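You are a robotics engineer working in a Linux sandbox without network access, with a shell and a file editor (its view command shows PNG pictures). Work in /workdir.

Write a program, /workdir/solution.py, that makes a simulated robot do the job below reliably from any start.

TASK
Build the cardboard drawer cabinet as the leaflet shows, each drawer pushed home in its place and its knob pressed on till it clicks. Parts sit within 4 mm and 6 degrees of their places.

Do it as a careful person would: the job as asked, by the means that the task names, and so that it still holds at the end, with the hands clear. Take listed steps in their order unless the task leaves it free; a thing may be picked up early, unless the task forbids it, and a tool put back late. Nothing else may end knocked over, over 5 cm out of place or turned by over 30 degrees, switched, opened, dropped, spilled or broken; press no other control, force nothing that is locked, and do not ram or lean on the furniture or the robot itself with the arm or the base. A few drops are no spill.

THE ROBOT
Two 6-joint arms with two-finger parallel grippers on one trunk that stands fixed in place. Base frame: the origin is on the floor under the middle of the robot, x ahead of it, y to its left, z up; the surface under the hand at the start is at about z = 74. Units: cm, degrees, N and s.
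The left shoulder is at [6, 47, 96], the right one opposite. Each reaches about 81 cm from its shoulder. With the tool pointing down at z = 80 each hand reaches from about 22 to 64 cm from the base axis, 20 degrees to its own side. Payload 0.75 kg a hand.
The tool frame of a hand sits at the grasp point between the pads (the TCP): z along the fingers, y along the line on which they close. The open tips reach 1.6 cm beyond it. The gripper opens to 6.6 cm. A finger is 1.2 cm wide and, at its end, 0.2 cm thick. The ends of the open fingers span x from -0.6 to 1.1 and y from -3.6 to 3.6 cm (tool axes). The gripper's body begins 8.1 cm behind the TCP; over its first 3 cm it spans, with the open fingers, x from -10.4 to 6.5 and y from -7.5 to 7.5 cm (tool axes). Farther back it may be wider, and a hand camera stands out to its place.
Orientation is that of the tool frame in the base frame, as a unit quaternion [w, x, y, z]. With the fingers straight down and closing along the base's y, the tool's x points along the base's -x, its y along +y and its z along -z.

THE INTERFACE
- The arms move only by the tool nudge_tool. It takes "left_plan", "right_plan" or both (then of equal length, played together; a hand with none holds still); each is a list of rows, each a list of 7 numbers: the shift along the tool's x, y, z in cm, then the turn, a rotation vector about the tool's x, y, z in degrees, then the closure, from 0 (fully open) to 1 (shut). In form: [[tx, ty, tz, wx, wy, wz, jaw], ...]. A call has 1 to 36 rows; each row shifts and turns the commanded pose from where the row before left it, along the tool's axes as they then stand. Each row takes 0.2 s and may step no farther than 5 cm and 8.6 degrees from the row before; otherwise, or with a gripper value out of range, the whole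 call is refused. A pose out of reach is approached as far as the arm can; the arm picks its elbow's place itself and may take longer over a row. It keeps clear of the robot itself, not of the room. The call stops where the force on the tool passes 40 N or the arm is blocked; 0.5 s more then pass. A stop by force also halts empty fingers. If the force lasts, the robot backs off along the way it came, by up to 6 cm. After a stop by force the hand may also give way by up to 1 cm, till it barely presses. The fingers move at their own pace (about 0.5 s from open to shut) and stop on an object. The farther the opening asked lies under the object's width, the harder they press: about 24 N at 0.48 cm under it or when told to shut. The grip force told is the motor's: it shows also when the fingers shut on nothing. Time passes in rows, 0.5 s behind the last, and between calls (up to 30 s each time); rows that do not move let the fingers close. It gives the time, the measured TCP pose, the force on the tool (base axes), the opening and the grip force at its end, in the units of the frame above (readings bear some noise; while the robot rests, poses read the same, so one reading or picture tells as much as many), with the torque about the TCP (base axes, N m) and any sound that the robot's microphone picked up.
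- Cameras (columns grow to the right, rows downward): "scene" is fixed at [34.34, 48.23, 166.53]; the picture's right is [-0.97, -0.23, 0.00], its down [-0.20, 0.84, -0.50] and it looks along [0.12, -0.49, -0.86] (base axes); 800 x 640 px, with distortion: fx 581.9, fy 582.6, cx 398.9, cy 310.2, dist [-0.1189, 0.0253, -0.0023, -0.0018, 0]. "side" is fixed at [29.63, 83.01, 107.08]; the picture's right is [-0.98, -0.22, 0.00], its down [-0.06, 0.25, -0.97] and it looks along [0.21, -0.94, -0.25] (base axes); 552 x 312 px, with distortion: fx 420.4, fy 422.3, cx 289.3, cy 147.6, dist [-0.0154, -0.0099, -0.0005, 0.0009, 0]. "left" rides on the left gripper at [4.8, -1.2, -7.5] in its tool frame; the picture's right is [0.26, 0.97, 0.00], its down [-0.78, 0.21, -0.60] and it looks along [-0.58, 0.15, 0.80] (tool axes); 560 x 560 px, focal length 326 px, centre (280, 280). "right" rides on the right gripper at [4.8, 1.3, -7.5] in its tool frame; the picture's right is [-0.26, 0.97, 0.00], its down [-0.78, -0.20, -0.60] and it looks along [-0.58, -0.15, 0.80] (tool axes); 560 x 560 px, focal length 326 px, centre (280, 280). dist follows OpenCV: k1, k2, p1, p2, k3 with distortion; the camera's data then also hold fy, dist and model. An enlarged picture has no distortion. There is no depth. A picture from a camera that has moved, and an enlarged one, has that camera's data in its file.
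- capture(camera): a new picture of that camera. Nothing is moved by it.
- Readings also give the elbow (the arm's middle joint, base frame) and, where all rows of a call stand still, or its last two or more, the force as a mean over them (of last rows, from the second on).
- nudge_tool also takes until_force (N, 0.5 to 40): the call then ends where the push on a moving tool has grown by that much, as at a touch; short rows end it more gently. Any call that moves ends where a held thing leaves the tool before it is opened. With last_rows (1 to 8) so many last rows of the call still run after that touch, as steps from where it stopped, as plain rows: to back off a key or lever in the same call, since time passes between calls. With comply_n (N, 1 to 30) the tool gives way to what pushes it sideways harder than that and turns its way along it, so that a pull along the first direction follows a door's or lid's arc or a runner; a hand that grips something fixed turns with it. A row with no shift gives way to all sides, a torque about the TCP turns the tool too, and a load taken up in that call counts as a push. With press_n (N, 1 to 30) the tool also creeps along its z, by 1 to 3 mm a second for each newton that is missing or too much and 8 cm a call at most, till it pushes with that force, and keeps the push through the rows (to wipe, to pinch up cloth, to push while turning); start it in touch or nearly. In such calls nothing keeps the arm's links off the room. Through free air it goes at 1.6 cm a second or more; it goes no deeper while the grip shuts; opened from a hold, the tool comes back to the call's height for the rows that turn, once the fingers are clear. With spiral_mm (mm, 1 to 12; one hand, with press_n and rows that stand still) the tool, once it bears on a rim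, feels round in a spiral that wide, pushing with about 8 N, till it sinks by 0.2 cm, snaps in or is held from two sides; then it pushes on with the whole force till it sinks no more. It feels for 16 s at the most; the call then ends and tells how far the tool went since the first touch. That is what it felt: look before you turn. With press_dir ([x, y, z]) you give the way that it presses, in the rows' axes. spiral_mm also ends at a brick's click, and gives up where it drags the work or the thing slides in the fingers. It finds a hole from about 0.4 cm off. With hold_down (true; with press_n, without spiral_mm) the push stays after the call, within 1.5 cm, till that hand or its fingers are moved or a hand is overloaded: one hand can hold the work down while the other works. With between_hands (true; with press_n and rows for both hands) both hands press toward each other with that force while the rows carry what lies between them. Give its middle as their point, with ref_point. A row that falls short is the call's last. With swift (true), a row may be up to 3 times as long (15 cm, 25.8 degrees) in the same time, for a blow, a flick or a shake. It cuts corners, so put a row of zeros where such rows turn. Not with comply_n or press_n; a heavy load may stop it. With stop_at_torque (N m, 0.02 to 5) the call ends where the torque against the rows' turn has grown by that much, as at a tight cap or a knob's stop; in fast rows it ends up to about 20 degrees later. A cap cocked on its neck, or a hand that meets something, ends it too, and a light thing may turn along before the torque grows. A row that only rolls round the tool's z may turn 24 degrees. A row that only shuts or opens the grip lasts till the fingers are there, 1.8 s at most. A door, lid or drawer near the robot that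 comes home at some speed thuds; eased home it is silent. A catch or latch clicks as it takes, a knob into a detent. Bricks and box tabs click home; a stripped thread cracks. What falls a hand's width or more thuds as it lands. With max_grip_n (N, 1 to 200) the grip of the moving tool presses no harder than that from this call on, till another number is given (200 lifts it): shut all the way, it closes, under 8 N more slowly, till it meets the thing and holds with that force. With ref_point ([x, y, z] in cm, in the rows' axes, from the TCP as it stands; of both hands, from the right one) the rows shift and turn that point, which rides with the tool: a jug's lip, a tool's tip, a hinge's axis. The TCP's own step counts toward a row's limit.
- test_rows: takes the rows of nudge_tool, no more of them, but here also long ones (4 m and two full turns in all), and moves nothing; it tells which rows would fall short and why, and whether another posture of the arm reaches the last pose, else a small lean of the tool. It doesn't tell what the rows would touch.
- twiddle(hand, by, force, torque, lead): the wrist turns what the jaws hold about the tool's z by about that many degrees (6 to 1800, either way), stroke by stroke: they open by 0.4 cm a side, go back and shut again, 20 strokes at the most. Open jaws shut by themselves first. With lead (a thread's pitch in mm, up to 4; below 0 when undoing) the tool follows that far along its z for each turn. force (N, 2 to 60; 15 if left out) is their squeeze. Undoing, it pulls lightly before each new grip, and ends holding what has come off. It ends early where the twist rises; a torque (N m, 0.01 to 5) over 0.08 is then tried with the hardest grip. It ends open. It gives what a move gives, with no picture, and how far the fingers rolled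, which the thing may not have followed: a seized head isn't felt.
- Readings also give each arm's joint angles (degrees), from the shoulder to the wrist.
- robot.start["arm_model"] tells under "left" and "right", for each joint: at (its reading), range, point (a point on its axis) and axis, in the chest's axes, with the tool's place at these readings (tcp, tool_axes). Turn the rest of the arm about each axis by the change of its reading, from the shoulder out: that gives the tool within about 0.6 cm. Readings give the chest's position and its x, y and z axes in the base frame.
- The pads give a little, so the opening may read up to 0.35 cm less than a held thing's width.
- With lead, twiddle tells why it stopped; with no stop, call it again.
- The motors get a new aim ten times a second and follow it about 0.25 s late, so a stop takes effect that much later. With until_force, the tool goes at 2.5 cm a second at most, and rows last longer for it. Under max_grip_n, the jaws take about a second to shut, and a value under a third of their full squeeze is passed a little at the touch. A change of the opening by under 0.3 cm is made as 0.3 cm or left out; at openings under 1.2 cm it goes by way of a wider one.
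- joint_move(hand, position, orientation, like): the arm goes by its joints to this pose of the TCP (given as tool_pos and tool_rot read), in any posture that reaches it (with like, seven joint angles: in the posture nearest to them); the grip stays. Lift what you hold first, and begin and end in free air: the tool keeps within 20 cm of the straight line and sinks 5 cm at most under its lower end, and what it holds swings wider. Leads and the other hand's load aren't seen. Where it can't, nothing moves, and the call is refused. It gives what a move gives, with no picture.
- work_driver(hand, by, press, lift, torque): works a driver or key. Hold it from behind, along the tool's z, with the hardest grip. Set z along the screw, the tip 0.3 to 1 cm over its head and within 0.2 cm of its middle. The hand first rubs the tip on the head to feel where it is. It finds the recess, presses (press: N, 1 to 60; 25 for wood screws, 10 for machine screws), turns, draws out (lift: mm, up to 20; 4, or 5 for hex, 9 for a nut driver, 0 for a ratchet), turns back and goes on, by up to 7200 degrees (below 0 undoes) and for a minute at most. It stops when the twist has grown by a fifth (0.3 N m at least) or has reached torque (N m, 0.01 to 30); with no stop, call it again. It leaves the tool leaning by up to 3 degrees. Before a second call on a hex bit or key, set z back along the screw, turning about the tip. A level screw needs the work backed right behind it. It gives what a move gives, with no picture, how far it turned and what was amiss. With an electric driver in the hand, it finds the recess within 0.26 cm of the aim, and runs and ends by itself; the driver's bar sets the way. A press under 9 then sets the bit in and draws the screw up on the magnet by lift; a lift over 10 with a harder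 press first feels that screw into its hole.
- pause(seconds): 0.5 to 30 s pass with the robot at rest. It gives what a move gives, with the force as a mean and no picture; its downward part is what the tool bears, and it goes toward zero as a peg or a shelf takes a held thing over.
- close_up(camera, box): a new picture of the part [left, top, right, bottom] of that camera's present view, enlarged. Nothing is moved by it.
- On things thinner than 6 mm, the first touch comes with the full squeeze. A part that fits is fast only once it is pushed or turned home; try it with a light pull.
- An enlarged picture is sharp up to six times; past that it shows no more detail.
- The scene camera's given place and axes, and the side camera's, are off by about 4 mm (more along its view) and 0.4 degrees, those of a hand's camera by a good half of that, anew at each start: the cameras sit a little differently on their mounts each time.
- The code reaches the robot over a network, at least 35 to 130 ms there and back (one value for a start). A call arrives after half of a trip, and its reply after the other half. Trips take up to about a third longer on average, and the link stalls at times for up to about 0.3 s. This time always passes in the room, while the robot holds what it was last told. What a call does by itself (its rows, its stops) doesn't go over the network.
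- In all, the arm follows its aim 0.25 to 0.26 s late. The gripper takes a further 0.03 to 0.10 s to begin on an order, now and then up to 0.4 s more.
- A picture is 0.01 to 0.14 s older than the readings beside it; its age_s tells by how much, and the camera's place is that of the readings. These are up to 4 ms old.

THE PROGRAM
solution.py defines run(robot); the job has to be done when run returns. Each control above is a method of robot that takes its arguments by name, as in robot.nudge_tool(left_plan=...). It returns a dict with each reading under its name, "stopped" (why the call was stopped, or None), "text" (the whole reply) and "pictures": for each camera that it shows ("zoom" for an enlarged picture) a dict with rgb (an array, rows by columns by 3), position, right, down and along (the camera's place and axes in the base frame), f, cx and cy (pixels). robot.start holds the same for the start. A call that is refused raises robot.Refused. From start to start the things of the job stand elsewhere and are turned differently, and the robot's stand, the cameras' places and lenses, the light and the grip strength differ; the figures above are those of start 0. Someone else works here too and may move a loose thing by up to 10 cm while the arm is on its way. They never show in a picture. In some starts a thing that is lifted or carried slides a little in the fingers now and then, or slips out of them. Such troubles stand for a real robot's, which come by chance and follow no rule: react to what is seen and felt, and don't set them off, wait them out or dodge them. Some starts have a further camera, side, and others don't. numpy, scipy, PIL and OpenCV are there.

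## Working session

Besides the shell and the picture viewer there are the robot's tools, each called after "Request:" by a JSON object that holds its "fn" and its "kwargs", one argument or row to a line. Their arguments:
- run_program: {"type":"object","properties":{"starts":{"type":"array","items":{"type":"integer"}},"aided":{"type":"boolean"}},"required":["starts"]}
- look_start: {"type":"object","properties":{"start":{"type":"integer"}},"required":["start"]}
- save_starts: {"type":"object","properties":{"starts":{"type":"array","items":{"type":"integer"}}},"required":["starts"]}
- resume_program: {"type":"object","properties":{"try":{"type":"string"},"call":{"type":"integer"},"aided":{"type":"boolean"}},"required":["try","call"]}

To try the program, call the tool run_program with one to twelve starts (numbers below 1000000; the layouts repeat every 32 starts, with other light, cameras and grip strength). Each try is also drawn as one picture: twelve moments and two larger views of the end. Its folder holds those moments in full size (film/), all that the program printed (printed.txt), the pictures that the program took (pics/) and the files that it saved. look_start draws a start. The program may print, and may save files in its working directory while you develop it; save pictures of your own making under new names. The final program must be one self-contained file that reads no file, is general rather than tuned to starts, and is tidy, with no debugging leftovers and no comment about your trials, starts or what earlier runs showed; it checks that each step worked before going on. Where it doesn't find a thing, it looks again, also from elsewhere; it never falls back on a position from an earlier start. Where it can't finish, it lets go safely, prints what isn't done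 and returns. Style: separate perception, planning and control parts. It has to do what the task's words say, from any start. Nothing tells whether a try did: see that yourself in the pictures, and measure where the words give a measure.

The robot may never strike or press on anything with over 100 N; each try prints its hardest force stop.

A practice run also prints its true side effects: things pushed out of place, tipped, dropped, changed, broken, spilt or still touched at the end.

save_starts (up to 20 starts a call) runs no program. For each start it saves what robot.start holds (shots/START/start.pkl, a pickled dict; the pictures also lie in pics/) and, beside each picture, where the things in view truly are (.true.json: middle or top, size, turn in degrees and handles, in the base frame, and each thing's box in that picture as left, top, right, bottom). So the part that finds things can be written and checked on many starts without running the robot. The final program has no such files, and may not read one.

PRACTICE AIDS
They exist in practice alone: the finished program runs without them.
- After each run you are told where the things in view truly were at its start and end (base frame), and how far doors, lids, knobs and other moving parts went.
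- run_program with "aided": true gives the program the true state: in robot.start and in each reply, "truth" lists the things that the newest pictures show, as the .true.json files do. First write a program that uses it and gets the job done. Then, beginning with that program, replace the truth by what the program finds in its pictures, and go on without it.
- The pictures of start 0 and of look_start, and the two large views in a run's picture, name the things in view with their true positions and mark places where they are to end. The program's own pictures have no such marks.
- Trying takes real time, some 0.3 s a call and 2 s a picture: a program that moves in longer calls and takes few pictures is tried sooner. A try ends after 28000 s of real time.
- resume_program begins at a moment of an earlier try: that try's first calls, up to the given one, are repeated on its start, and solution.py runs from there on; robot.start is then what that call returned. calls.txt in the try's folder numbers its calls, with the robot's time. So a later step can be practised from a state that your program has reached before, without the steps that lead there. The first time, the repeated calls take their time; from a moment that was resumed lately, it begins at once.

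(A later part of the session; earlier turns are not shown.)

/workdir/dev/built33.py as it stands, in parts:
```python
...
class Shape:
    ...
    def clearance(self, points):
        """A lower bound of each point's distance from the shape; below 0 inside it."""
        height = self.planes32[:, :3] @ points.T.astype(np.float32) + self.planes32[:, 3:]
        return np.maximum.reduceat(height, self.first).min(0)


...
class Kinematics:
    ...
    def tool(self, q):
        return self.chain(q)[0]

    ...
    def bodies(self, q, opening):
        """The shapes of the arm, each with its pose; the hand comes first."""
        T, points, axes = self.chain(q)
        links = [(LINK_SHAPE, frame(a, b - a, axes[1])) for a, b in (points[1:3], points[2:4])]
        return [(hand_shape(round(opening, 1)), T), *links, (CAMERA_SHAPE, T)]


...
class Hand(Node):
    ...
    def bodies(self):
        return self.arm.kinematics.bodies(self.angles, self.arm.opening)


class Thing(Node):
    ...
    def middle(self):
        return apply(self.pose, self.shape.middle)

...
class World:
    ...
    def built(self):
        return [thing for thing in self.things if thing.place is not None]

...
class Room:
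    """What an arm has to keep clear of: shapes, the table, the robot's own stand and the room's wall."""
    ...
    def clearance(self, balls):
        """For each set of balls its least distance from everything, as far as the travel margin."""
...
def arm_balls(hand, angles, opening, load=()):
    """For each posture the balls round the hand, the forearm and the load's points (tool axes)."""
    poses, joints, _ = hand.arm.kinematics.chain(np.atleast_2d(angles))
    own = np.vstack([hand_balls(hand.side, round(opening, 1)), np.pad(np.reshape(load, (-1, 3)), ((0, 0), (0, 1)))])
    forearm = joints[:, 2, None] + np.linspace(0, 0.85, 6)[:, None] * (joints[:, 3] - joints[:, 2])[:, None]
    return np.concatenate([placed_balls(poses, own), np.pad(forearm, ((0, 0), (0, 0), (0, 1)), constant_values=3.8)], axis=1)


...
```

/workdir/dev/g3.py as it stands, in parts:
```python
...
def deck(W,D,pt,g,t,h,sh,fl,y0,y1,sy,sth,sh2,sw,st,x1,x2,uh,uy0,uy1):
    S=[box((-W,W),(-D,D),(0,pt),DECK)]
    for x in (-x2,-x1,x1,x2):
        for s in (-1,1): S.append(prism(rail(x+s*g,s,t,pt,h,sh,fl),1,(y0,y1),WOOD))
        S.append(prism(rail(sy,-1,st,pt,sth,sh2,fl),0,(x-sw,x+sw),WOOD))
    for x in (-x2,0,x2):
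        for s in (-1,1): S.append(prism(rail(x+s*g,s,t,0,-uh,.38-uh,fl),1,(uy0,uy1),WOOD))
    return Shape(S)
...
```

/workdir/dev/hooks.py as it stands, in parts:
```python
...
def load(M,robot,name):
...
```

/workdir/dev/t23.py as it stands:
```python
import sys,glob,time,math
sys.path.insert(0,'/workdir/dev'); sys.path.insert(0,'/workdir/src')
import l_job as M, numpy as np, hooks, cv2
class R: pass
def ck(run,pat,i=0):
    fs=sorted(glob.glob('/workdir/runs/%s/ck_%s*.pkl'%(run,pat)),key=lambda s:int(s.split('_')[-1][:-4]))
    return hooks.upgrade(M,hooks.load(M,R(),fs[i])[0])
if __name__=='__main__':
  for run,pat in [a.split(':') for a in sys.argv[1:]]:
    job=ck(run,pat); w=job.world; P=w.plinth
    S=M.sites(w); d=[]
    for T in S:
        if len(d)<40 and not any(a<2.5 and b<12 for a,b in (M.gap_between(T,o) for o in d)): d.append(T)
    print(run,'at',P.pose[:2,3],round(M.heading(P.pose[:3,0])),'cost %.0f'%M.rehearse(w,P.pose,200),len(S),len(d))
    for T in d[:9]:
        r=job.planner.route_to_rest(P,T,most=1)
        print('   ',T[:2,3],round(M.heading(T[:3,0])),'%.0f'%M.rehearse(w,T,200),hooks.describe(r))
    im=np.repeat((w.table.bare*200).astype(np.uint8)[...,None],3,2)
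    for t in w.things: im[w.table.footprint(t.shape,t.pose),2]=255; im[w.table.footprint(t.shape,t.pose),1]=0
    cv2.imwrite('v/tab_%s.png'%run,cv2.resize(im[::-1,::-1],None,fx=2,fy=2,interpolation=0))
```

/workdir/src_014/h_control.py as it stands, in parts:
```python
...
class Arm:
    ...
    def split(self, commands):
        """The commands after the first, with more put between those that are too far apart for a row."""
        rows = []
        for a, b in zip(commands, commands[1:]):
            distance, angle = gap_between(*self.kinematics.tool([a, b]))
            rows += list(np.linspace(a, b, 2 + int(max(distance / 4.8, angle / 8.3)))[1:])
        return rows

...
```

Request:
{"fn": "run_program", "kwargs": {
  "starts": [9,10,11,13,18,21,23,24,25,26,27,31],
  "aided": true
}}

```text
start 9: the program ran to its end; ended at 1927 s after 1379 calls; force stops 0; side effects: cab knob0 is still touched; picture: runs/034_start9/film.png
truly, at the start (base frame, cm): cabinet plinth middle [52.3, -3.7, 75.7], turned 119.0 degrees; cabinet wall middle [54.1, 37.3, 77.4], turned -88.0 degrees; cabinet wall middle [54.2, 33.4, 77.4], turned -88.0 degrees; cabinet wall middle [54.3, 29.5, 77.4], turned -88.0 degrees; cabinet wall middle [54.4, 25.6, 77.4], turned -88.0 degrees; cabinet wall middle [54.6, 21.7, 77.4], turned -88.0 degrees; cabinet wall middle [54.7, 17.8, 77.4], turned -88.0 degrees; cabinet wall middle [54.8, 13.9, 77.4], turned -88.0 degrees; cabinet back middle [64.4, 25.9, 80.5], turned -88.0 degrees; cabinet deck middle [65.9, -40.3, 75.8], turned -115.0 degrees; cabinet roof middle [41.3, 25.2, 76.3], turned -88.0 degrees; wide blue drawer middle [50.8, -40.8, 79.1], turned -90.0 degrees; wide green drawer middle [50.8, -28.8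, 79.1], turned -90.0 degrees; narrow red drawer middle [41.8, -40.8, 79.1], turned -61.0 degrees; narrow yellow drawer middle [45.5, -50.7, 78.9], turned -169.0 degrees; narrow white drawer middle [42.8, -25.6, 79.1], turned -90.0 degrees
truly, at the end (base frame, cm): cabinet plinth middle [51.1, -1.3, 75.7], turned -82.0 degrees; cabinet wall middle [51.6, -10.6, 85.0], turned 98.0 degrees; cabinet wall middle [50.7, -4.3, 85.0], turned -82.0 degrees; cabinet wall middle [50.0, 2.1, 85.0], turned -82.0 degrees; cabinet wall middle [49.1, 8.4, 85.0], turned -82.0 degrees; cabinet wall middle [52.1, -10.8, 78.8], turned 98.0 degrees; cabinet wall middle [50.6, -1.3, 78.8], turned -82.0 degrees; cabinet wall middle [49.3, 8.2, 78.8], turned -82.0 degrees; cabinet back middle [55.5, -0.7, 81.9], turned -82.0 degrees; cabinet deck middle [50.1, -1.3, 82.1], turned -82.0 degrees; cabinet roof middle [50.9, -0.8, 88.8], turned -82.0 degrees; wide blue drawer middle [49.0, 3.3, 78.6], turned -83.0 degrees; wide green drawer middle [50.4, -6.3, 78.6], turned -83.0 degrees; narrow red drawer middle [48.7, 5.1, 84.8], turned -83.0 degrees; narrow yellow drawer middle [49.6, -1.3, 84.8], turned -83.0 degrees; narrow white drawer middle [50.4, -7.6, 84.8], turned -84.0 degrees
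Could not fit the roof this time: the roof does not sit in its place
Could not fit the green knob this time: the knob does not go in
Could not fit the green knob this time: the knob does not go in as it is held
Could not fit the green knob this time: the knob does not lie as it seemed to
Could not fit the green knob this time: the left hand shut to 0.0 cm on the knob
Could not fit the green knob this time: the right arm was stopped: stopped in row 6 (right hand): the arm was blocked (hand on the other arm); the commanded pose is now the measured one
Could not fit the green knob this time: the knob is not to be seen in the right hand
Could not fit the green knob this time: there is no way to move the knob
Could not fit the green knob this time: there is no way to move the knob

start 10: the program ran to its end; ended at 405 s after 258 calls; force stops 4, the hardest at 46 N; side effects: cab left is still touched; picture: runs/034_start10/film.png
truly, at the start (base frame, cm): cabinet plinth middle [53.7, -11.2, 75.7], turned -64.0 degrees; cabinet wall middle [49.0, 31.9, 77.4], turned -88.0 degrees; cabinet wall middle [49.1, 28.0, 77.4], turned -88.0 degrees; cabinet wall middle [49.2, 24.1, 77.4], turned -88.0 degrees; cabinet wall middle [49.4, 20.2, 77.4], turned -88.0 degrees; cabinet wall middle [49.5, 16.3, 77.4], turned -88.0 degrees; cabinet wall middle [49.6, 12.4, 77.4], turned -88.0 degrees; cabinet wall middle [49.8, 8.5, 77.4], turned -88.0 degrees; cabinet back middle [59.4, 20.6, 80.5], turned -88.0 degrees; cabinet deck middle [57.4, -41.4, 75.8], turned -92.0 degrees; cabinet roof middle [36.2, 19.8, 76.3], turned -88.0 degrees; wide blue drawer middle [43.8, -46.6, 79.1], turned -93.0 degrees; wide green drawer middle [44.5, -34.7, 79.1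], turned -93.0 degrees; narrow red drawer middle [36.1, -40.2, 79.1], turned -93.0 degrees; narrow yellow drawer middle [36.6, -52.2, 79.1], turned -94.0 degrees; narrow white drawer middle [36.1, -23.7, 78.9], turned -155.0 degrees
truly, at the end (base frame, cm): cabinet plinth middle [48.6, -6.1, 75.7], turned -100.0 degrees; cabinet wall middle [48.0, 35.9, 77.4], turned -87.0 degrees; cabinet wall middle [48.3, 31.5, 77.4], turned -87.0 degrees; cabinet wall middle [48.5, 27.6, 77.4], turned -87.0 degrees; cabinet wall middle [48.7, 23.7, 77.4], turned -87.0 degrees; cabinet wall middle [37.7, 8.5, 75.3], turned -90.0 degrees; cabinet wall middle [48.1, -6.0, 78.8], turned -100.0 degrees; cabinet wall middle [49.9, 3.4, 78.8], turned -100.0 degrees; cabinet back middle [53.0, -6.9, 81.9], turned -100.0 degrees; cabinet deck middle [57.4, -41.4, 75.8], turned -92.0 degrees; cabinet roof middle [35.4, 22.5, 76.3], turned -90.0 degrees; wide blue drawer middle [43.8, -46.6, 79.1], turned -93.0 degrees; wide green drawer middle [44.5, -34.7, 79.1], turned -93.0 degrees; narrow red drawer middle [36.1, -40.2, 79.1], turned -93.0 degrees; narrow yellow drawer middle [36.6, -52.2, 79.1], turned -94.0 degrees; narrow white drawer middle [36.1, -23.7, 78.9], turned -155.0 degrees
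Could not fit the lower wall 3 this time: the wall has slipped out of the left hand
Could not fit the lower wall 3 this time: the left hand shut to 4.4 cm on the wall
Could not fit the lower wall 3 this time: the left arm was stopped: stopped in row 2 (left hand): the force on the tool passed its limit at 40 N (the readings are from after the stop); the commanded pose is now the measured one
Could not fit the lower wall 3 this time: the left arm was stopped: stopped in row 2 (left hand): the force on the tool passed its limit at 46 N (the readings are from after the stop); the commanded pose is now the measured one
Could not fit the lower wall 3 this time: the wall does not lie as it seemed to
Could not fit the lower wall 3 this time: the left arm was stopped: stopped in row 2 (left hand): the force on the tool passed its limit at 40 N (the readings are from after the stop); the commanded pose is now the measured one
Could not fit the lower wall 3 this time: the wall does not lie as it seemed to
Could not fit the lower wall 3 this time: the left arm was stopped: stopped in row 2 (left hand): the force on the tool passed its limit at 42 N (the readings are from after the stop); the commanded pose is now the measured one

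start 11: the program ran to its end; ended at 1965 s after 1511 calls; force stops 0; side effects: none; picture: runs/034_start11/film.png
truly, at the start (base frame, cm): cabinet plinth middle [53.4, -10.9, 75.7], turned -138.0 degrees; cabinet wall middle [48.8, 31.9, 77.4], turned -90.0 degrees; cabinet wall middle [48.8, 28.0, 77.4], turned -90.0 degrees; cabinet wall middle [48.8, 24.1, 77.4], turned -90.0 degrees; cabinet wall middle [48.8, 20.2, 77.4], turned -90.0 degrees; cabinet wall middle [48.8, 16.3, 77.4], turned -90.0 degrees; cabinet wall middle [48.8, 12.4, 77.4], turned -90.0 degrees; cabinet wall middle [48.8, 8.5, 77.4], turned -90.0 degrees; cabinet back middle [58.8, 20.2, 80.5], turned -90.0 degrees; cabinet deck middle [57.9, -49.5, 75.8], turned -103.0 degrees; cabinet roof middle [35.6, 18.8, 76.3], turned -89.0 degrees; wide blue drawer middle [45.9, -47.0, 79.1], turned -93.0 degrees; wide green drawer middle [46.6, -35.0, 79.1], turned -93.0 degrees; narrow red drawer middle [37.2, -41.9, 79.1], turned 178.0 degrees; narrow yellow drawer middle [36.7, -50.8, 79.1], turned 147.0 degrees; narrow white drawer middle [38.3, -27.6, 79.1], turned 39.0 degrees
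truly, at the end (base frame, cm): cabinet plinth middle [48.4, -5.1, 75.7], turned -90.0 degrees; cabinet wall middle [48.0, -14.8, 85.0], turned -90.0 degrees; cabinet wall middle [48.0, -8.4, 85.0], turned -89.0 degrees; cabinet wall middle [48.0, -2.0, 85.0], turned -89.0 degrees; cabinet wall middle [48.0, 4.4, 85.0], turned -89.0 degrees; cabinet wall middle [47.9, -14.7, 78.8], turned 90.0 degrees; cabinet wall middle [47.9, -5.1, 78.8], turned -90.0 degrees; cabinet wall middle [47.9, 4.5, 78.8], turned -90.0 degrees; cabinet back middle [53.0, -5.0, 81.9], turned -90.0 degrees; cabinet deck middle [47.8, -5.2, 82.1], turned -90.0 degrees; cabinet roof middle [48.5, -5.2, 88.8], turned -90.0 degrees; wide blue drawer middle [47.3, -0.3, 78.6], turned -90.0 degrees; wide green drawer middle [47.3, -10.0, 78.6], turned -90.0 degrees; narrow red drawer middle [47.4, 1.2, 84.8], turned -90.0 degrees; narrow yellow drawer middle [47.3, -5.3, 84.8], turned -89.0 degrees; narrow white drawer middle [47.4, -11.7, 84.8], turned -90.0 degrees
Could not fit the roof this time: the roof does not lie as it seemed to
Could not fit the yellow drawer this time: the yellow drawer racks the cabinet
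Could not fit the white drawer this time: the white drawer has slipped out of the right hand
The cabinet is built.

start 13: the program ran to its end; ended at 2048 s after 1508 calls; force stops 0; side effects: none; picture: runs/034_start13/film.png
truly, at the start (base frame, cm): cabinet plinth middle [54.1, -2.7, 75.7], turned -111.0 degrees; cabinet wall middle [48.8, 36.9, 77.4], turned -90.0 degrees; cabinet wall middle [48.8, 33.0, 77.4], turned -90.0 degrees; cabinet wall middle [48.8, 29.1, 77.4], turned -90.0 degrees; cabinet wall middle [48.8, 25.2, 77.4], turned -90.0 degrees; cabinet wall middle [48.8, 21.3, 77.4], turned -90.0 degrees; cabinet wall middle [48.8, 17.4, 77.4], turned -90.0 degrees; cabinet wall middle [48.8, 13.5, 77.4], turned -90.0 degrees; cabinet back middle [58.8, 25.2, 80.5], turned -90.0 degrees; cabinet deck middle [60.6, -30.9, 75.8], turned -87.0 degrees; cabinet roof middle [35.7, 25.2, 76.3], turned -90.0 degrees; wide blue drawer middle [46.6, -41.5, 79.1], turned -87.0 degrees; wide green drawer middle [45.6, -28.6, 79.1], turned 97.0 degrees; narrow red drawer middle [38.2, -36.0, 79.1], turned -87.0 degrees; narrow yellow drawer middle [38.8, -45.2, 79.1], turned -87.0 degrees; narrow white drawer middle [36.4, -23.5, 79.1], turned 51.0 degrees
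truly, at the end (base frame, cm): cabinet plinth middle [49.7, -3.0, 75.7], turned -91.0 degrees; cabinet wall middle [49.1, -12.5, 85.0], turned -91.0 degrees; cabinet wall middle [49.2, -6.1, 85.0], turned -91.0 degrees; cabinet wall middle [49.4, 0.3, 85.0], turned -91.0 degrees; cabinet wall middle [49.5, 6.7, 85.0], turned -91.0 degrees; cabinet wall middle [48.9, -12.6, 78.8], turned -91.0 degrees; cabinet wall middle [49.1, -3.0, 78.8], turned -91.0 degrees; cabinet wall middle [49.4, 6.6, 78.8], turned -91.0 degrees; cabinet back middle [54.2, -3.1, 81.9], turned -91.0 degrees; cabinet deck middle [49.1, -2.9, 82.1], turned -91.0 degrees; cabinet roof middle [49.6, -2.9, 88.8], turned -91.0 degrees; wide blue drawer middle [48.5, 1.9, 78.6], turned -91.0 degrees; wide green drawer middle [48.3, -7.6, 78.6], turned -91.0 degrees; narrow red drawer middle [48.7, 3.6, 84.8], turned -91.0 degrees; narrow yellow drawer middle [48.5, -2.8, 84.8], turned -91.0 degrees; narrow white drawer middle [48.4, -9.4, 84.8], turned -91.0 degrees
Could not fit the white knob this time: the cabinet is not where it was
The cabinet is built.

start 18: the program ran to its end; ended at 1959 s after 1443 calls; force stops 0; side effects: none; picture: runs/034_start18/film.png
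truly, at the start (base frame, cm): cabinet plinth middle [52.7, -4.2, 75.7], turned -152.0 degrees; cabinet wall middle [53.8, 36.9, 77.4], turned -90.0 degrees; cabinet wall middle [53.8, 33.0, 77.4], turned -90.0 degrees; cabinet wall middle [53.8, 29.1, 77.4], turned -90.0 degrees; cabinet wall middle [53.8, 25.2, 77.4], turned -90.0 degrees; cabinet wall middle [53.8, 21.3, 77.4], turned -90.0 degrees; cabinet wall middle [53.8, 17.4, 77.4], turned -90.0 degrees; cabinet wall middle [53.8, 13.5, 77.4], turned -90.0 degrees; cabinet back middle [63.8, 25.2, 80.5], turned -90.0 degrees; cabinet deck middle [64.6, -35.3, 75.8], turned 77.0 degrees; cabinet roof middle [40.7, 25.2, 76.3], turned -90.0 degrees; wide blue drawer middle [50.8, -40.8, 79.1], turned -90.0 degrees; wide green drawer middle [50.8, -28.8, 79.1], turned -90.0 degrees; narrow red drawer middle [42.8, -34.8, 79.1], turned -90.0 degrees; narrow yellow drawer middle [49.0, -50.9, 78.9], turned -148.0 degrees; narrow white drawer middle [42.8, -25.6, 79.1], turned -90.0 degrees
truly, at the end (base frame, cm): cabinet plinth middle [49.9, -1.1, 75.7], turned -90.0 degrees; cabinet wall middle [49.6, -10.8, 85.0], turned -89.0 degrees; cabinet wall middle [49.5, -4.3, 85.0], turned -90.0 degrees; cabinet wall middle [49.5, 2.0, 85.0], turned -89.0 degrees; cabinet wall middle [49.4, 8.4, 85.0], turned -89.0 degrees; cabinet wall middle [49.4, -10.7, 78.8], turned 90.0 degrees; cabinet wall middle [49.4, -1.1, 78.8], turned -90.0 degrees; cabinet wall middle [49.3, 8.5, 78.8], turned -90.0 degrees; cabinet back middle [54.4, -1.0, 81.9], turned -89.0 degrees; cabinet deck middle [49.3, -1.1, 82.1], turned -89.0 degrees; cabinet roof middle [49.8, -1.1, 88.8], turned -89.0 degrees; wide blue drawer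 middle [48.8, 3.7, 78.6], turned -90.0 degrees; wide green drawer middle [48.8, -5.9, 78.6], turned -90.0 degrees; narrow red drawer middle [48.6, 5.3, 84.8], turned -89.0 degrees; narrow yellow drawer middle [48.7, -1.1, 84.8], turned -89.0 degrees; narrow white drawer middle [48.7, -7.7, 84.8], turned -89.0 degrees
The cabinet is built.

start 21: the program ran to its end; ended at 2228 s after 1588 calls; force stops 0; side effects: none; picture: runs/034_start21/film.png
truly, at the start (base frame, cm): cabinet plinth middle [54.0, -9.4, 75.7], turned 45.0 degrees; cabinet wall middle [48.7, 32.3, 77.4], turned -90.0 degrees; cabinet wall middle [48.7, 28.4, 77.4], turned -90.0 degrees; cabinet wall middle [48.7, 24.5, 77.4], turned -90.0 degrees; cabinet wall middle [48.7, 20.6, 77.4], turned -90.0 degrees; cabinet wall middle [48.7, 16.7, 77.4], turned -90.0 degrees; cabinet wall middle [48.7, 12.8, 77.4], turned -90.0 degrees; cabinet wall middle [48.7, 8.9, 77.4], turned -90.0 degrees; cabinet back middle [58.7, 20.6, 80.5], turned -90.0 degrees; cabinet deck middle [60.9, -45.6, 75.8], turned -95.0 degrees; cabinet roof middle [35.6, 20.7, 76.3], turned -90.0 degrees; wide blue drawer middle [45.5, -46.0, 79.1], turned 74.0 degrees; wide green drawer middle [45.4, -34.9, 79.1], turned -88.0 degrees; narrow red drawer middle [37.6, -41.1, 79.1], turned -88.0 degrees; narrow yellow drawer middle [37.9, -50.3, 79.1], turned -88.0 degrees; narrow white drawer middle [31.0, -24.4, 78.5], turned -90.0 degrees
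truly, at the end (base frame, cm): cabinet plinth middle [49.9, -6.2, 75.7], turned -90.0 degrees; cabinet wall middle [49.4, -15.9, 85.0], turned -90.0 degrees; cabinet wall middle [49.5, -9.5, 85.0], turned -90.0 degrees; cabinet wall middle [49.5, -3.1, 85.0], turned -90.0 degrees; cabinet wall middle [49.5, 3.3, 85.0], turned -90.0 degrees; cabinet wall middle [49.4, -15.8, 78.8], turned 90.0 degrees; cabinet wall middle [49.4, -6.2, 78.8], turned -90.0 degrees; cabinet wall middle [49.4, 3.4, 78.8], turned -90.0 degrees; cabinet back middle [54.4, -6.2, 81.9], turned -90.0 degrees; cabinet deck middle [49.3, -6.3, 82.1], turned -90.0 degrees; cabinet roof middle [49.8, -6.2, 88.8], turned -90.0 degrees; wide blue drawer middle [48.8, -1.3, 78.6], turned -90.0 degrees; wide green drawer middle [48.8, -11.0, 78.6], turned -90.0 degrees; narrow red drawer middle [48.7, 0.1, 84.8], turned -90.0 degrees; narrow yellow drawer middle [48.6, -6.3, 84.8], turned -90.0 degrees; narrow white drawer middle [48.7, -12.6, 84.8], turned -90.0 degrees
Could not set out the plinth this time: the plinth has slipped out of the left hand
Could not fit the yellow drawer this time: the yellow drawer does not go in as it is held
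The cabinet is built.

start 23: the program ran to its end; ended at 1820 s after 1415 calls; force stops 1, the hardest at 40 N; side effects: none; picture: runs/034_start23/film.png
truly, at the start (base frame, cm): cabinet plinth middle [48.6, -6.0, 75.7], turned 168.0 degrees; cabinet wall middle [48.0, 36.7, 77.4], turned -91.0 degrees; cabinet wall middle [47.9, 32.9, 77.4], turned -91.0 degrees; cabinet wall middle [47.8, 29.0, 77.4], turned -91.0 degrees; cabinet wall middle [47.7, 25.1, 77.4], turned -91.0 degrees; cabinet wall middle [47.6, 21.2, 77.4], turned -91.0 degrees; cabinet wall middle [47.5, 17.3, 77.4], turned -91.0 degrees; cabinet wall middle [47.5, 13.4, 77.4], turned -91.0 degrees; cabinet back middle [57.7, 24.8, 80.5], turned -91.0 degrees; cabinet deck middle [57.1, -30.0, 75.8], turned -70.0 degrees; cabinet roof middle [34.6, 25.3, 76.3], turned -91.0 degrees; wide blue drawer middle [44.7, -41.2, 79.1], turned -91.0 degrees; wide green drawer middle [44.9, -29.2, 79.1], turned -91.0 degrees; narrow red drawer middle [36.8, -35.1, 79.1], turned -91.0 degrees; narrow yellow drawer middle [36.6, -44.3, 79.1], turned -91.0 degrees; narrow white drawer middle [37.0, -25.9, 79.1], turned -91.0 degrees
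truly, at the end (base frame, cm): cabinet plinth middle [47.0, -5.5, 75.7], turned -87.0 degrees; cabinet wall middle [47.0, -15.0, 85.0], turned -87.0 degrees; cabinet wall middle [46.7, -8.6, 85.0], turned -87.0 degrees; cabinet wall middle [46.4, -2.3, 85.0], turned -87.0 degrees; cabinet wall middle [46.1, 4.1, 85.0], turned 93.0 degrees; cabinet wall middle [46.9, -15.1, 78.8], turned -87.0 degrees; cabinet wall middle [46.4, -5.5, 78.8], turned -87.0 degrees; cabinet wall middle [46.0, 4.1, 78.8], turned -87.0 degrees; cabinet back middle [51.5, -5.2, 81.9], turned -87.0 degrees; cabinet deck middle [46.3, -5.5, 82.1], turned -87.0 degrees; cabinet roof middle [47.0, -5.4, 88.8], turned -87.0 degrees; wide blue drawer middle [45.5, -0.7, 78.6], turned -89.0 degrees; wide green drawer middle [46.0, -10.2, 78.6], turned -88.0 degrees; narrow red drawer middle [45.5, 1.0, 84.8], turned -87.0 degrees; narrow yellow drawer middle [45.8, -5.4, 84.8], turned -87.0 degrees; narrow white drawer middle [46.1, -11.7, 84.8], turned -87.0 degrees
Could not fit the upper wall 1 this time: the left arm was stopped: stopped in row 1 (left hand): the force on the tool passed its limit at 40 N (the readings are from after the stop); the commanded pose is now the measured one
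The cabinet is built.

start 24: the program ran to its end; ended at 565 s after 324 calls; force stops 0; side effects: none; picture: runs/034_start24/film.png
truly, at the start (base frame, cm): cabinet plinth middle [48.5, -5.8, 75.7], turned -95.0 degrees; cabinet wall middle [43.7, 36.0, 77.4], turned -88.0 degrees; cabinet wall middle [43.8, 32.1, 77.4], turned -88.0 degrees; cabinet wall middle [44.0, 28.2, 77.4], turned -88.0 degrees; cabinet wall middle [44.2, 24.3, 77.4], turned -88.0 degrees; cabinet wall middle [44.3, 20.4, 77.4], turned -88.0 degrees; cabinet wall middle [44.5, 16.5, 77.4], turned -88.0 degrees; cabinet wall middle [44.6, 12.6, 77.4], turned -88.0 degrees; cabinet back middle [54.1, 24.7, 80.5], turned -88.0 degrees; cabinet deck middle [51.2, -40.6, 75.8], turned -80.0 degrees; cabinet roof middle [31.0, 23.7, 76.3], turned -88.0 degrees; wide blue drawer middle [40.8, -40.8, 79.1], turned -90.0 degrees; wide green drawer middle [40.8, -28.8, 79.1], turned -90.0 degrees; narrow red drawer middle [25.9, -32.5, 79.1], turned 103.0 degrees; narrow yellow drawer middle [32.8, -44.0, 79.1], turned -90.0 degrees; narrow white drawer middle [26.7, -18.6, 78.9], turned -111.0 degrees
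truly, at the end (base frame, cm): cabinet plinth middle [48.6, -5.8, 75.7], turned -95.0 degrees; cabinet wall middle [43.5, 36.0, 77.4], turned -87.0 degrees; cabinet wall middle [43.7, 32.1, 77.4], turned -87.0 degrees; cabinet wall middle [43.8, 28.2, 77.4], turned -87.0 degrees; cabinet wall middle [44.0, 24.3, 77.4], turned -87.0 degrees; cabinet wall middle [47.4, -15.0, 78.8], turned -95.0 degrees; cabinet wall middle [48.1, -5.5, 78.8], turned -95.0 degrees; cabinet wall middle [49.0, 3.8, 78.8], turned -95.0 degrees; cabinet back middle [53.1, -6.2, 81.9], turned -95.0 degrees; cabinet deck middle [46.5, -3.5, 82.1], turned -93.0 degrees; cabinet roof middle [30.9, 23.7, 76.3], turned -87.0 degrees; wide blue drawer middle [40.8, -40.8, 79.1], turned -90.0 degrees; wide green drawer middle [40.8, -28.8, 79.1], turned -90.0 degrees; narrow red drawer middle [25.9, -32.5, 79.1], turned 103.0 degrees; narrow yellow drawer middle [32.8, -44.0, 79.1], turned -90.0 degrees; narrow white drawer middle [26.7, -18.6, 78.9], turned -111.0 degrees
Could not fit the deck this time: the deck has slipped out of the right hand
Could not fit the deck this time: the deck does not lie as it seemed to
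Could not fit the deck this time: the deck does not lie as it seemed to
Could not fit the deck this time: the deck does not lie as it seemed to
Could not fit the deck this time: the deck does not lie as it seemed to
Could not fit the deck this time: the deck does not lie as it seemed to
Could not fit the deck this time: the deck does not lie as it seemed to
Could not fit the deck this time: the deck does not lie as it seemed to

start 25: the program ran to its end; ended at 501 s after 306 calls; force stops 0; side effects: none; picture: runs/034_start25/film.png
truly, at the start (base frame, cm): cabinet plinth middle [53.4, -11.0, 75.7], turned -141.0 degrees; cabinet wall middle [49.8, 31.5, 77.4], turned -93.0 degrees; cabinet wall middle [49.6, 27.6, 77.4], turned -93.0 degrees; cabinet wall middle [49.4, 23.7, 77.4], turned -93.0 degrees; cabinet wall middle [49.2, 19.8, 77.4], turned -93.0 degrees; cabinet wall middle [49.1, 15.9, 77.4], turned -93.0 degrees; cabinet wall middle [48.9, 12.1, 77.4], turned -93.0 degrees; cabinet wall middle [48.7, 8.2, 77.4], turned -93.0 degrees; cabinet back middle [59.2, 19.4, 80.5], turned -93.0 degrees; cabinet deck middle [59.6, -47.2, 75.8], turned 104.0 degrees; cabinet roof middle [37.3, 24.9, 76.3], turned 87.0 degrees; wide blue drawer middle [45.8, -45.8, 79.1], turned -90.0 degrees; wide green drawer middle [45.8, -33.8, 79.1], turned -90.0 degrees; narrow red drawer middle [37.4, -42.4, 79.1], turned 28.0 degrees; narrow yellow drawer middle [36.4, -52.1, 79.1], turned -129.0 degrees; narrow white drawer middle [37.8, -30.6, 79.1], turned -90.0 degrees
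truly, at the end (base frame, cm): cabinet plinth middle [47.5, -5.0, 75.7], turned -91.0 degrees; cabinet wall middle [49.8, 31.6, 77.4], turned -92.0 degrees; cabinet wall middle [49.6, 27.7, 77.4], turned -92.0 degrees; cabinet wall middle [49.4, 23.8, 77.4], turned -92.0 degrees; cabinet wall middle [49.3, 19.9, 77.4], turned -92.0 degrees; cabinet wall middle [46.9, -14.6, 78.8], turned 89.0 degrees; cabinet wall middle [47.0, -4.7, 78.8], turned -91.0 degrees; cabinet wall middle [47.0, 4.9, 78.8], turned -91.0 degrees; cabinet back middle [52.0, -4.9, 81.9], turned -91.0 degrees; cabinet deck middle [45.5, -6.4, 82.2], turned -99.0 degrees; cabinet roof middle [37.3, 24.9, 76.3], turned 87.0 degrees; wide blue drawer middle [45.8, -45.8, 79.1], turned -90.0 degrees; wide green drawer middle [45.8, -33.8, 79.1], turned -90.0 degrees; narrow red drawer middle [37.4, -42.4, 79.1], turned 28.0 degrees; narrow yellow drawer middle [36.4, -52.1, 79.1], turned -129.0 degrees; narrow white drawer middle [37.8, -30.6, 79.1], turned -90.0 degrees
Could not fit the deck this time: the deck has slipped out of the right hand
Could not fit the deck this time: the deck does not lie as it seemed to
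Could not fit the deck this time: the deck does not lie as it seemed to
Could not fit the deck this time: the deck does not lie as it seemed to
Could not fit the deck this time: the deck does not lie as it seemed to
Could not fit the deck this time: the deck does not lie as it seemed to
Could not fit the deck this time: the deck does not lie as it seemed to
Could not fit the deck this time: the deck does not lie as it seemed to

start 26: the program ran to its end; ended at 1882 s after 1354 calls; force stops 0; side effects: none; picture: runs/034_start26/film.png
truly, at the start (base frame, cm): cabinet plinth middle [53.6, -12.4, 75.7], turned 1.0 degrees; cabinet wall middle [49.8, 32.0, 77.4], turned -92.0 degrees; cabinet wall middle [49.7, 28.1, 77.4], turned -92.0 degrees; cabinet wall middle [49.5, 24.2, 77.4], turned -92.0 degrees; cabinet wall middle [49.4, 20.4, 77.4], turned -92.0 degrees; cabinet wall middle [49.2, 16.5, 77.4], turned -92.0 degrees; cabinet wall middle [49.1, 12.6, 77.4], turned -92.0 degrees; cabinet wall middle [48.9, 8.7, 77.4], turned -92.0 degrees; cabinet back middle [59.4, 19.9, 80.5], turned -92.0 degrees; cabinet deck middle [59.2, -49.2, 75.8], turned 117.0 degrees; cabinet roof middle [36.2, 20.9, 76.3], turned -92.0 degrees; wide blue drawer middle [46.2, -47.6, 79.1], turned -86.0 degrees; wide green drawer middle [45.5, -35.6, 79.1], turned -86.0 degrees; narrow red drawer middle [37.9, -42.1, 79.1], turned -86.0 degrees; narrow yellow drawer middle [38.4, -51.3, 79.1], turned -86.0 degrees; narrow white drawer middle [36.9, -29.8, 79.1], turned -63.0 degrees
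truly, at the end (base frame, cm): cabinet plinth middle [48.4, -4.7, 75.7], turned -88.0 degrees; cabinet wall middle [48.3, -14.4, 85.0], turned -88.0 degrees; cabinet wall middle [48.1, -8.0, 85.0], turned -88.0 degrees; cabinet wall middle [47.9, -1.6, 85.0], turned -88.0 degrees; cabinet wall middle [47.7, 4.8, 85.0], turned -88.0 degrees; cabinet wall middle [48.2, -14.3, 78.8], turned 92.0 degrees; cabinet wall middle [47.9, -4.7, 78.8], turned -88.0 degrees; cabinet wall middle [47.7, 4.8, 78.8], turned -88.0 degrees; cabinet back middle [52.9, -4.6, 81.9], turned -88.0 degrees; cabinet deck middle [47.7, -4.8, 82.1], turned -88.0 degrees; cabinet roof middle [48.3, -4.9, 88.8], turned -88.0 degrees; wide blue drawer middle [46.9, 0.0, 78.6], turned -89.0 degrees; wide green drawer middle [47.3, -9.6, 78.6], turned -88.0 degrees; narrow red drawer middle [46.9, 1.5, 84.8], turned -88.0 degrees; narrow yellow drawer middle [47.1, -4.8, 84.8], turned -88.0 degrees; narrow white drawer middle [47.3, -11.3, 84.8], turned -88.0 degrees
Could not fit the roof this time: the roof does not lie as it seemed to
Could not fit the roof this time: the roof does not sit in its place
The cabinet is built.

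start 27: the program ran to its end; ended at 1326 s after 624 calls; force stops 0; side effects: none; picture: runs/034_start27/film.png
truly, at the start (base frame, cm): cabinet plinth middle [55.2, -6.1, 75.7], turned 16.0 degrees; cabinet wall middle [53.5, 36.6, 77.4], turned -89.0 degrees; cabinet wall middle [53.6, 32.7, 77.4], turned -89.0 degrees; cabinet wall middle [53.6, 28.8, 77.4], turned -89.0 degrees; cabinet wall middle [53.7, 24.9, 77.4], turned -89.0 degrees; cabinet wall middle [53.7, 21.0, 77.4], turned -89.0 degrees; cabinet wall middle [53.8, 17.1, 77.4], turned -89.0 degrees; cabinet wall middle [53.8, 13.2, 77.4], turned -89.0 degrees; cabinet back middle [63.7, 25.0, 80.5], turned -89.0 degrees; cabinet deck middle [60.8, -34.1, 75.8], turned -86.0 degrees; cabinet roof middle [40.5, 24.7, 76.3], turned -89.0 degrees; wide blue drawer middle [51.1, -40.7, 79.1], turned -86.0 degrees; wide green drawer middle [50.3, -28.7, 79.1], turned -86.0 degrees; narrow red drawer middle [42.7, -35.2, 79.1], turned -86.0 degrees; narrow yellow drawer middle [43.3, -44.4, 79.1], turned -86.0 degrees; narrow white drawer middle [42.6, -27.2, 79.1], turned 135.0 degrees
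truly, at the end (base frame, cm): cabinet plinth middle [48.0, -3.2, 75.7], turned -101.0 degrees; cabinet wall middle [53.6, 36.2, 77.4], turned -90.0 degrees; cabinet wall middle [53.7, 32.2, 77.4], turned -90.0 degrees; cabinet wall middle [53.7, 28.3, 77.4], turned -89.0 degrees; cabinet wall middle [53.8, 24.5, 77.4], turned -89.0 degrees; cabinet wall middle [45.7, -12.6, 78.8], turned 79.0 degrees; cabinet wall middle [47.7, -2.9, 78.8], turned -101.0 degrees; cabinet wall middle [49.4, 6.5, 78.8], turned -101.0 degrees; cabinet back middle [52.4, -4.0, 81.9], turned -101.0 degrees; cabinet deck middle [45.4, 0.9, 82.1], turned -95.0 degrees; cabinet roof middle [40.6, 24.4, 76.3], turned -89.0 degrees; wide blue drawer middle [51.1, -40.7, 79.1], turned -86.0 degrees; wide green drawer middle [58.8, -54.8, 78.5], turned -101.0 degrees; narrow red drawer middle [42.7, -35.2, 79.1], turned -86.0 degrees; narrow yellow drawer middle [43.3, -44.4, 79.1], turned -86.0 degrees; narrow white drawer middle [50.1, -54.5, 78.5], turned 80.0 degrees
Could not fit the deck this time: the deck has slipped out of the right hand
Could not fit the deck this time: the deck is nowhere to be seen
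Could not fit the deck this time: the deck is nowhere to be seen
Could not fit the deck this time: the deck is nowhere to be seen
Could not fit the deck this time: the deck is nowhere to be seen
Could not fit the deck this time: the deck is nowhere to be seen
Could not fit the deck this time: the deck is nowhere to be seen
Could not fit the deck this time: the knob cannot be taken out of the way

start 31: the program ran to its end; ended at 1145 s after 888 calls; force stops 0; side effects: none; picture: runs/034_start31/film.png
truly, at the start (base frame, cm): cabinet plinth middle [54.0, -2.2, 75.7], turned -115.0 degrees; cabinet wall middle [48.8, 36.9, 77.4], turned -90.0 degrees; cabinet wall middle [48.8, 33.0, 77.4], turned -90.0 degrees; cabinet wall middle [48.8, 29.1, 77.4], turned -90.0 degrees; cabinet wall middle [48.8, 25.2, 77.4], turned -90.0 degrees; cabinet wall middle [48.8, 21.3, 77.4], turned -90.0 degrees; cabinet wall middle [48.8, 17.4, 77.4], turned -90.0 degrees; cabinet wall middle [48.8, 13.5, 77.4], turned -90.0 degrees; cabinet back middle [58.8, 25.2, 80.5], turned -90.0 degrees; cabinet deck middle [55.9, -34.8, 75.8], turned -90.0 degrees; cabinet roof middle [35.7, 25.2, 76.3], turned -90.0 degrees; wide blue drawer middle [43.6, -41.8, 79.1], turned -2.0 degrees; wide green drawer middle [45.8, -28.8, 79.1], turned -90.0 degrees; narrow red drawer middle [37.8, -34.8, 79.1], turned -90.0 degrees; narrow yellow drawer middle [43.5, -56.4, 76.5], turned -105.0 degrees; narrow white drawer middle [36.4, -18.9, 78.9], turned -47.0 degrees
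truly, at the end (base frame, cm): cabinet plinth middle [48.3, -2.9, 75.7], turned -100.0 degrees; cabinet wall middle [46.1, -12.2, 85.0], turned -101.0 degrees; cabinet wall middle [47.3, -6.0, 85.0], turned -101.0 degrees; cabinet wall middle [48.5, 0.3, 85.0], turned -101.0 degrees; cabinet wall middle [49.6, 6.6, 85.0], turned -101.0 degrees; cabinet wall middle [46.0, -12.2, 78.8], turned -100.0 degrees; cabinet wall middle [47.9, -2.8, 78.8], turned -100.0 degrees; cabinet wall middle [49.6, 6.6, 78.8], turned -101.0 degrees; cabinet back middle [52.7, -3.7, 81.9], turned -100.0 degrees; cabinet deck middle [47.6, -2.8, 82.1], turned -101.0 degrees; cabinet roof middle [48.2, -2.8, 88.8], turned -101.0 degrees; wide blue drawer middle [48.0, 2.0, 78.6], turned -100.0 degrees; wide green drawer middle [46.3, -7.4, 78.6], turned -100.0 degrees; narrow red drawer middle [48.3, 3.7, 84.8], turned -101.0 degrees; narrow yellow drawer middle [43.6, -56.6, 76.5], turned -106.0 degrees; narrow white drawer middle [36.4, -18.9, 78.9], turned -47.0 degrees
Could not fit the upper wall 3 this time: the wall does not lie as it seemed to
Could not fit the roof this time: the right hand does not see the roof
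Could not fit the yellow drawer this time: the yellow drawer does not lie as it seemed to
Could not fit the yellow drawer this time: the right hand shut to 4.1 cm on the yellow drawer
Could not fit the yellow drawer this time: the right hand shut to 4.1 cm on the yellow drawer
Could not fit the yellow drawer this time: the right hand shut to 4.1 cm on the yellow drawer
Could not fit the yellow drawer this time: the right hand shut to 4.1 cm on the yellow drawer
Could not fit the yellow drawer this time: the right hand shut to 4.2 cm on the yellow drawer
Could not fit the yellow drawer this time: the right hand shut to 4.1 cm on the yellow drawer
Could not fit the yellow drawer this time: the right hand shut to 4.2 cm on the yellow drawer
```

```bash
cd /workdir && for s in 24 25 27; do echo "--- $s"; awk '/^== deck/{f=1} f{print} /has slipped/{if(f)exit}' runs/034_start$s/log.txt | grep -v "^   #\|surprise" | cut -c1-200; c=$(grep "deck has slipped" runs/034_start$s/log.txt | sed 's/.*call=//'); awk -v c=$c '$1>=c-2 && $1<=c' runs/034_start$s/moves.txt | cut -c1-220; done
```

```text
--- 24
== deck t=293 call=207 real=1056
 clear_way deck deck t=293 call=207 real=1056
  route pick r w1.49 tilt0 c0.0 | fit r w1.49 tilt0 c0.0 0.2s
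 pick deck  t=293 call=207 real=1056
    settle 0.18 -> 0.19 in 2
    settle 0.21 -> 0.19 in 3
  close_on right deck  t=306 call=217 real=1076
    shut 1.35 of 1.49 off [-0.24  0.   -0.04]
  route fit r w1.49 tilt0 c0.0 0.1s
 fit deck deck  t=309 call=220 real=1086
  post_watcher  deck  t=314 call=221 real=1096
   t=317 left STOP stopped in row 9 (right hand): the held thing left the tool; the commanded pose is now the measured one 
!! SETBACK the deck has slipped out of the right hand t=317 call=222
221 right n 18 q [44.1 43.7 54.3 -4.4 81.5 53.8] dq [ 39.   15.  -36.4  -1.2  21.   57. ] lead [ 2.  -0.1  0.9  0.1 -1.1 -0.8] at [46.6 -9.9 89.5] F [-5.7, -9.0, 2.7]
222 left n 12 q [-40.   29.6  72.3 -28.4  57.6  77.2] dq [ -6.5  -6.9 -15.3  46.6  14.1 -17.8] lead [ 0. -0.  0. -0. -0.  0.] at [44.3  4.3 96.2] F [0.9, 0.3, 0.7]
--- 25
== deck t=357 call=238 real=1203
 clear_way deck deck t=357 call=238 real=1203
  route pick r w1.49 tilt0 c0.0 | fit r w1.49 tilt0 c0.2 0.1s
 pick deck  t=357 call=238 real=1203
    settle 0.18 -> 0.10 in 2
    settle 0.26 -> 0.13 in 1
  close_on right deck  t=368 call=246 real=1219
    shut 1.38 of 1.49 off [0.22 0.   0.04]
  route fit r w1.49 tilt0 c0.2 0.1s
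 fit deck deck  t=372 call=249 real=1227
  post_watcher  deck  t=378 call=250 real=1238
   t=381 left STOP stopped in row 8 (right hand): the held thing left the tool; the commanded pose is now the measured one 
!! SETBACK the deck has slipped out of the right hand t=381 call=251
250 right n 28 q [  43.1   42.4   57.5   -0.4   82.5 -128.9] dq [  40.5   -1.5   -5.1   -1.7    7.5 -120.8] lead [ 2.5 -0.   0.3  1.1 -0.7 -2.1] at [ 45.1 -10.6  89.1] F [-2.6, -8.9, 2.2]
251 left n 11 q [-39.1  35.6  64.  -28.8  64.2 101.1] dq [ -1.2   3.4 -31.2  44.1  30.3 -14.7] lead [-0.  -0.1  0.2 -0.  -0.2  0. ] at [45.5  3.8 95. ] F [0.2, -1.2, 0.6]
--- 27
== deck t=355 call=247 real=1142
 clear_way deck deck t=355 call=247 real=1142
  route pick r w1.49 tilt0 c0.1 | fit r w1.49 tilt0 c0.2 0.2s
 pick deck  t=355 call=247 real=1142
    settle 0.14 -> 0.14 in 0
    settle 0.16 -> 0.13 in 1
  close_on right deck  t=365 call=253 real=1154
    shut 1.38 of 1.49 off [0.01 0.   0.05]
  route fit r w1.49 tilt0 c0.2 0.1s
 fit deck deck  t=368 call=256 real=1162
  post_watcher  deck  t=372 call=257 real=1170
   t=375 left STOP stopped in row 7 (right hand): the held thing left the tool; the commanded pose is now the measured one 
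!! SETBACK the deck has slipped out of the right hand t=375 call=258
257 right n 16 q [46.2 47.1 47.6  0.9 85.8 57.8] dq [37.  -3.5 -2.  -0.9  5.  51.6] lead [ 0.3  0.5  0.7 -0.3 -0.3  0.3] at [44.4 -6.5 89.6] F [2.0, 1.1, 4.4]
258 left n 9 q [-33.7  35.6  61.  -33.4  75.3  38.3] dq [ -2.   -0.  -30.7  41.6  24.1 -47.2] lead [-0.  -0.1  0.2 -0.  -0.2  0. ] at [46.1  7.5 96.9] F [-5.6, 3.3, -1.7]
```

```bash
cd /workdir/dev && cat > t37.py <<'E'
from t23 import *
import re
def move(run,c):
    for l in open('/workdir/runs/%s/moves.txt'%run):
        if int(l.split()[0])==c:
            a=[np.array(x.split(),float) for x in re.findall(r'\[([^\],]*)\]',l)]; return a[0]*M.DEG,a[1]*M.DEG
for run,c in (('034_start24',222),('034_start25',251),('034_start27',258),('032_start4',282)):
    fs=sorted(glob.glob('/workdir/runs/%s/m/*_deck_*.pkl'%run),key=lambda s:int(s.split('_')[-1][:-4]))
    for f in fs:
        eyes=hooks.load(M,R(),f)[0]; w=eyes.world
        if w.hands['right'].load is not None: break
    L,Rr=w.hands['left'],w.hands['right']; deck=Rr.load
    Rr.arm.q=move(run,c-1)[0]; q,dq=move(run,c)
    Q=np.linspace(q-dq,q,9)+L.parent.offsets
    B=M.arm_balls(L,Q,6.6)
    print(run,'deck',deck.middle.round(1),'local',deck.local[:3,3].round(2),'left from',L.arm.kinematics.tool(Q[0])[:3,3].round(1),'to',L.arm.kinematics.tool(Q[-1])[:3,3].round(1))
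    M.TRAVEL_MARGIN=20
    import g_planner; g_planner.TRAVEL_MARGIN=20
    print('  deck ',M.Room([(deck.shape,deck.pose)],None).clearance(B).round(1))
    print('  arm  ',M.Room(Rr.bodies(),None).clearance(B).round(1))
    print('  cab  ',M.Room([(t.kind.shape,t.pose) for t in w.built()],None).clearance(B).round(1))
E
OMP_NUM_THREADS=1 python t37.py; cd ..; for s in 24 25 27; do grep -n "^22[0-3] \|^25[0-9] " runs/034_start$s/calls.txt | head -0; done; grep -h "TRUTH" runs/034_start24/log.txt | sed -n 7,8p | cut -c1-260
```

```text
034_start24 deck [46.9 -6.8 87.6] local [-0.69  3.2   2.21] left from [46.   3.9 87.6] to [44.4  4.  95.6]
  deck  [0 0 0 0 1 2 3 3 4]
  arm   [5 5 4 4 3 4 3 4 4]
  cab   [2 3 3 3 4 5 5 5 6]
034_start25 deck [46.3 -7.  87.1] local [ 1.28 -3.2   2.28] left from [45.   4.5 87.8] to [46.1  3.6 95.6]
  deck  [0 0 0 1 1 2 3 3 4]
  arm   [6 5 4 3 2 2 2 2 3]
  cab   [2 2 3 3 4 4 5 6 7]
034_start27 deck [44.7 -2.5 87.9] local [-0.41  3.2   2.3 ] left from [44.1  6.  88.1] to [46.3  7.5 97. ]
  deck  [0 0 0 0 0 1 2 3 4]
  arm   [4 3 2 2 2 1 1 2 3]
  cab   [3 4 4 4 4 5 5 5 6]
032_start4 deck [ 48.6 -10.1  87.1] local [-0.43  3.2   2.37] left from [47.7  1.4 88.3] to [46.8  2.9 98.4]
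  deck  [0 0 1 1 2 3 4 6 7]
  arm   [6 5 4 3 3 3 4 5 5]
  cab   [ 2  2  3  4  5  5  6  8 10]
  TRUTH plinth [48.6, -5.8, 75.7] -95.0 wall[ 9.6 -0.4  4.8] y0 t180; wall[-0.1 -0.5  4.8] y0 t0; wall[-9.6 -0.4  4.8] y0 t0; back[0.  4.5 7.9] y0 t0
  TRUTH plinth [48.6, -5.8, 75.7] -95.0 wall[ 9.3 -0.4  4.8] y0 t174; wall[-0.3 -0.5  4.8] y0 t6; wall[-9.6 -0.4  4.8] y0 t0; back[0.  4.5 7.9] y0 t0; deck[-2.1 -2.3  8.1] y2 t0
```

```bash
cd /workdir && for r in runs/03[24]_start*; do awk -v r=$r '/^ pick deck/{p=$0} /close_on (left|right) deck/{getline s; if(s ~ /shut/) sh=s} /^ fit deck/{split($0,a,"t="); print r, sh}' $r/log.txt | head -1; done | cut -c6-; grep -h "^== deck" -A3 runs/034_start*/log.txt | grep route | cut -c1-100
```

```text
032_start1     shut 1.37 of 1.49 off [ 0.17  0.   -0.  ]
032_start16     shut 1.38 of 1.49 off [-0.1   0.    0.07]
032_start2     shut 1.37 of 1.49 off [-0.04  0.   -0.05]
032_start22     shut 1.36 of 1.49 off [ 0.    0.   -0.16]
032_start28     shut 1.39 of 1.49 off [ 0.13  0.   -0.05]
032_start29     shut 1.34 of 1.49 off [0.12 0.   0.02]
032_start30     shut 1.37 of 1.49 off [ 0.08  0.   -0.  ]
032_start4     shut 1.39 of 1.49 off [0.03 0.   0.12]
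032_start5     shut 1.36 of 1.49 off [0.05 0.   0.04]
032_start6     shut 1.36 of 1.49 off [ 0.    0.   -0.02]
032_start7     shut 1.36 of 1.49 off [-0.1   0.   -0.01]
032_start8     shut 1.40 of 1.49 off [ 0.05  0.   -0.07]
034_start11     shut 1.36 of 1.49 off [ 0.13  0.   -0.09]
034_start13     shut 1.37 of 1.49 off [ 0.09  0.   -0.  ]
034_start18     shut 1.36 of 1.49 off [-0.  0. -0.]
034_start21     shut 1.36 of 1.49 off [-0.08  0.   -0.03]
034_start23     shut 1.37 of 1.49 off [ 0.16  0.   -0.03]
034_start24     shut 1.35 of 1.49 off [-0.24  0.   -0.04]
034_start25     shut 1.38 of 1.49 off [0.22 0.   0.04]
034_start26     shut 1.38 of 1.49 off [-0.3   0.    0.17]
034_start27     shut 1.38 of 1.49 off [0.01 0.   0.05]
034_start31     shut 1.38 of 1.49 off [ 0.22  0.   -0.02]
034_start9     shut 1.36 of 1.49 off [-0.01  0.    0.04]
  route pick r w1.49 tilt0 c0.0 | fit r w1.49 tilt0 c0.0 0.1s
  route pick r w1.49 tilt15 c0.1 | fit r w1.49 tilt15 c0.1 0.1s
  route pick r w1.49 tilt15 c0.5 | hand over r w1.49 tilt14 c0.2,l w1.49 tilt45 c0.2[37. -6. 92.] | 
  route pick r w1.49 tilt0 c0.0 | fit r w1.49 tilt0 c0.1 0.1s
  route pick r w1.49 tilt0 c0.0 | fit r w1.49 tilt0 c0.0 0.2s
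  route pick r w1.49 tilt0 c0.0 | fit r w1.49 tilt0 c0.0 0.2s
  route pick r w1.49 tilt0 c0.0 | fit r w1.49 tilt0 c0.2 0.1s
  route pick r w1.49 tilt0 c0.0 | fit r w1.49 tilt0 c0.2 0.1s
  route pick r w1.49 tilt0 c0.1 | fit r w1.49 tilt0 c0.2 0.2s
  route pick r w1.49 tilt15 c0.1 | fit r w1.49 tilt14 c0.1 0.1s
  route pick r w1.49 tilt15 c0.1 | fit r w1.49 tilt15 c0.1 0.1s
```

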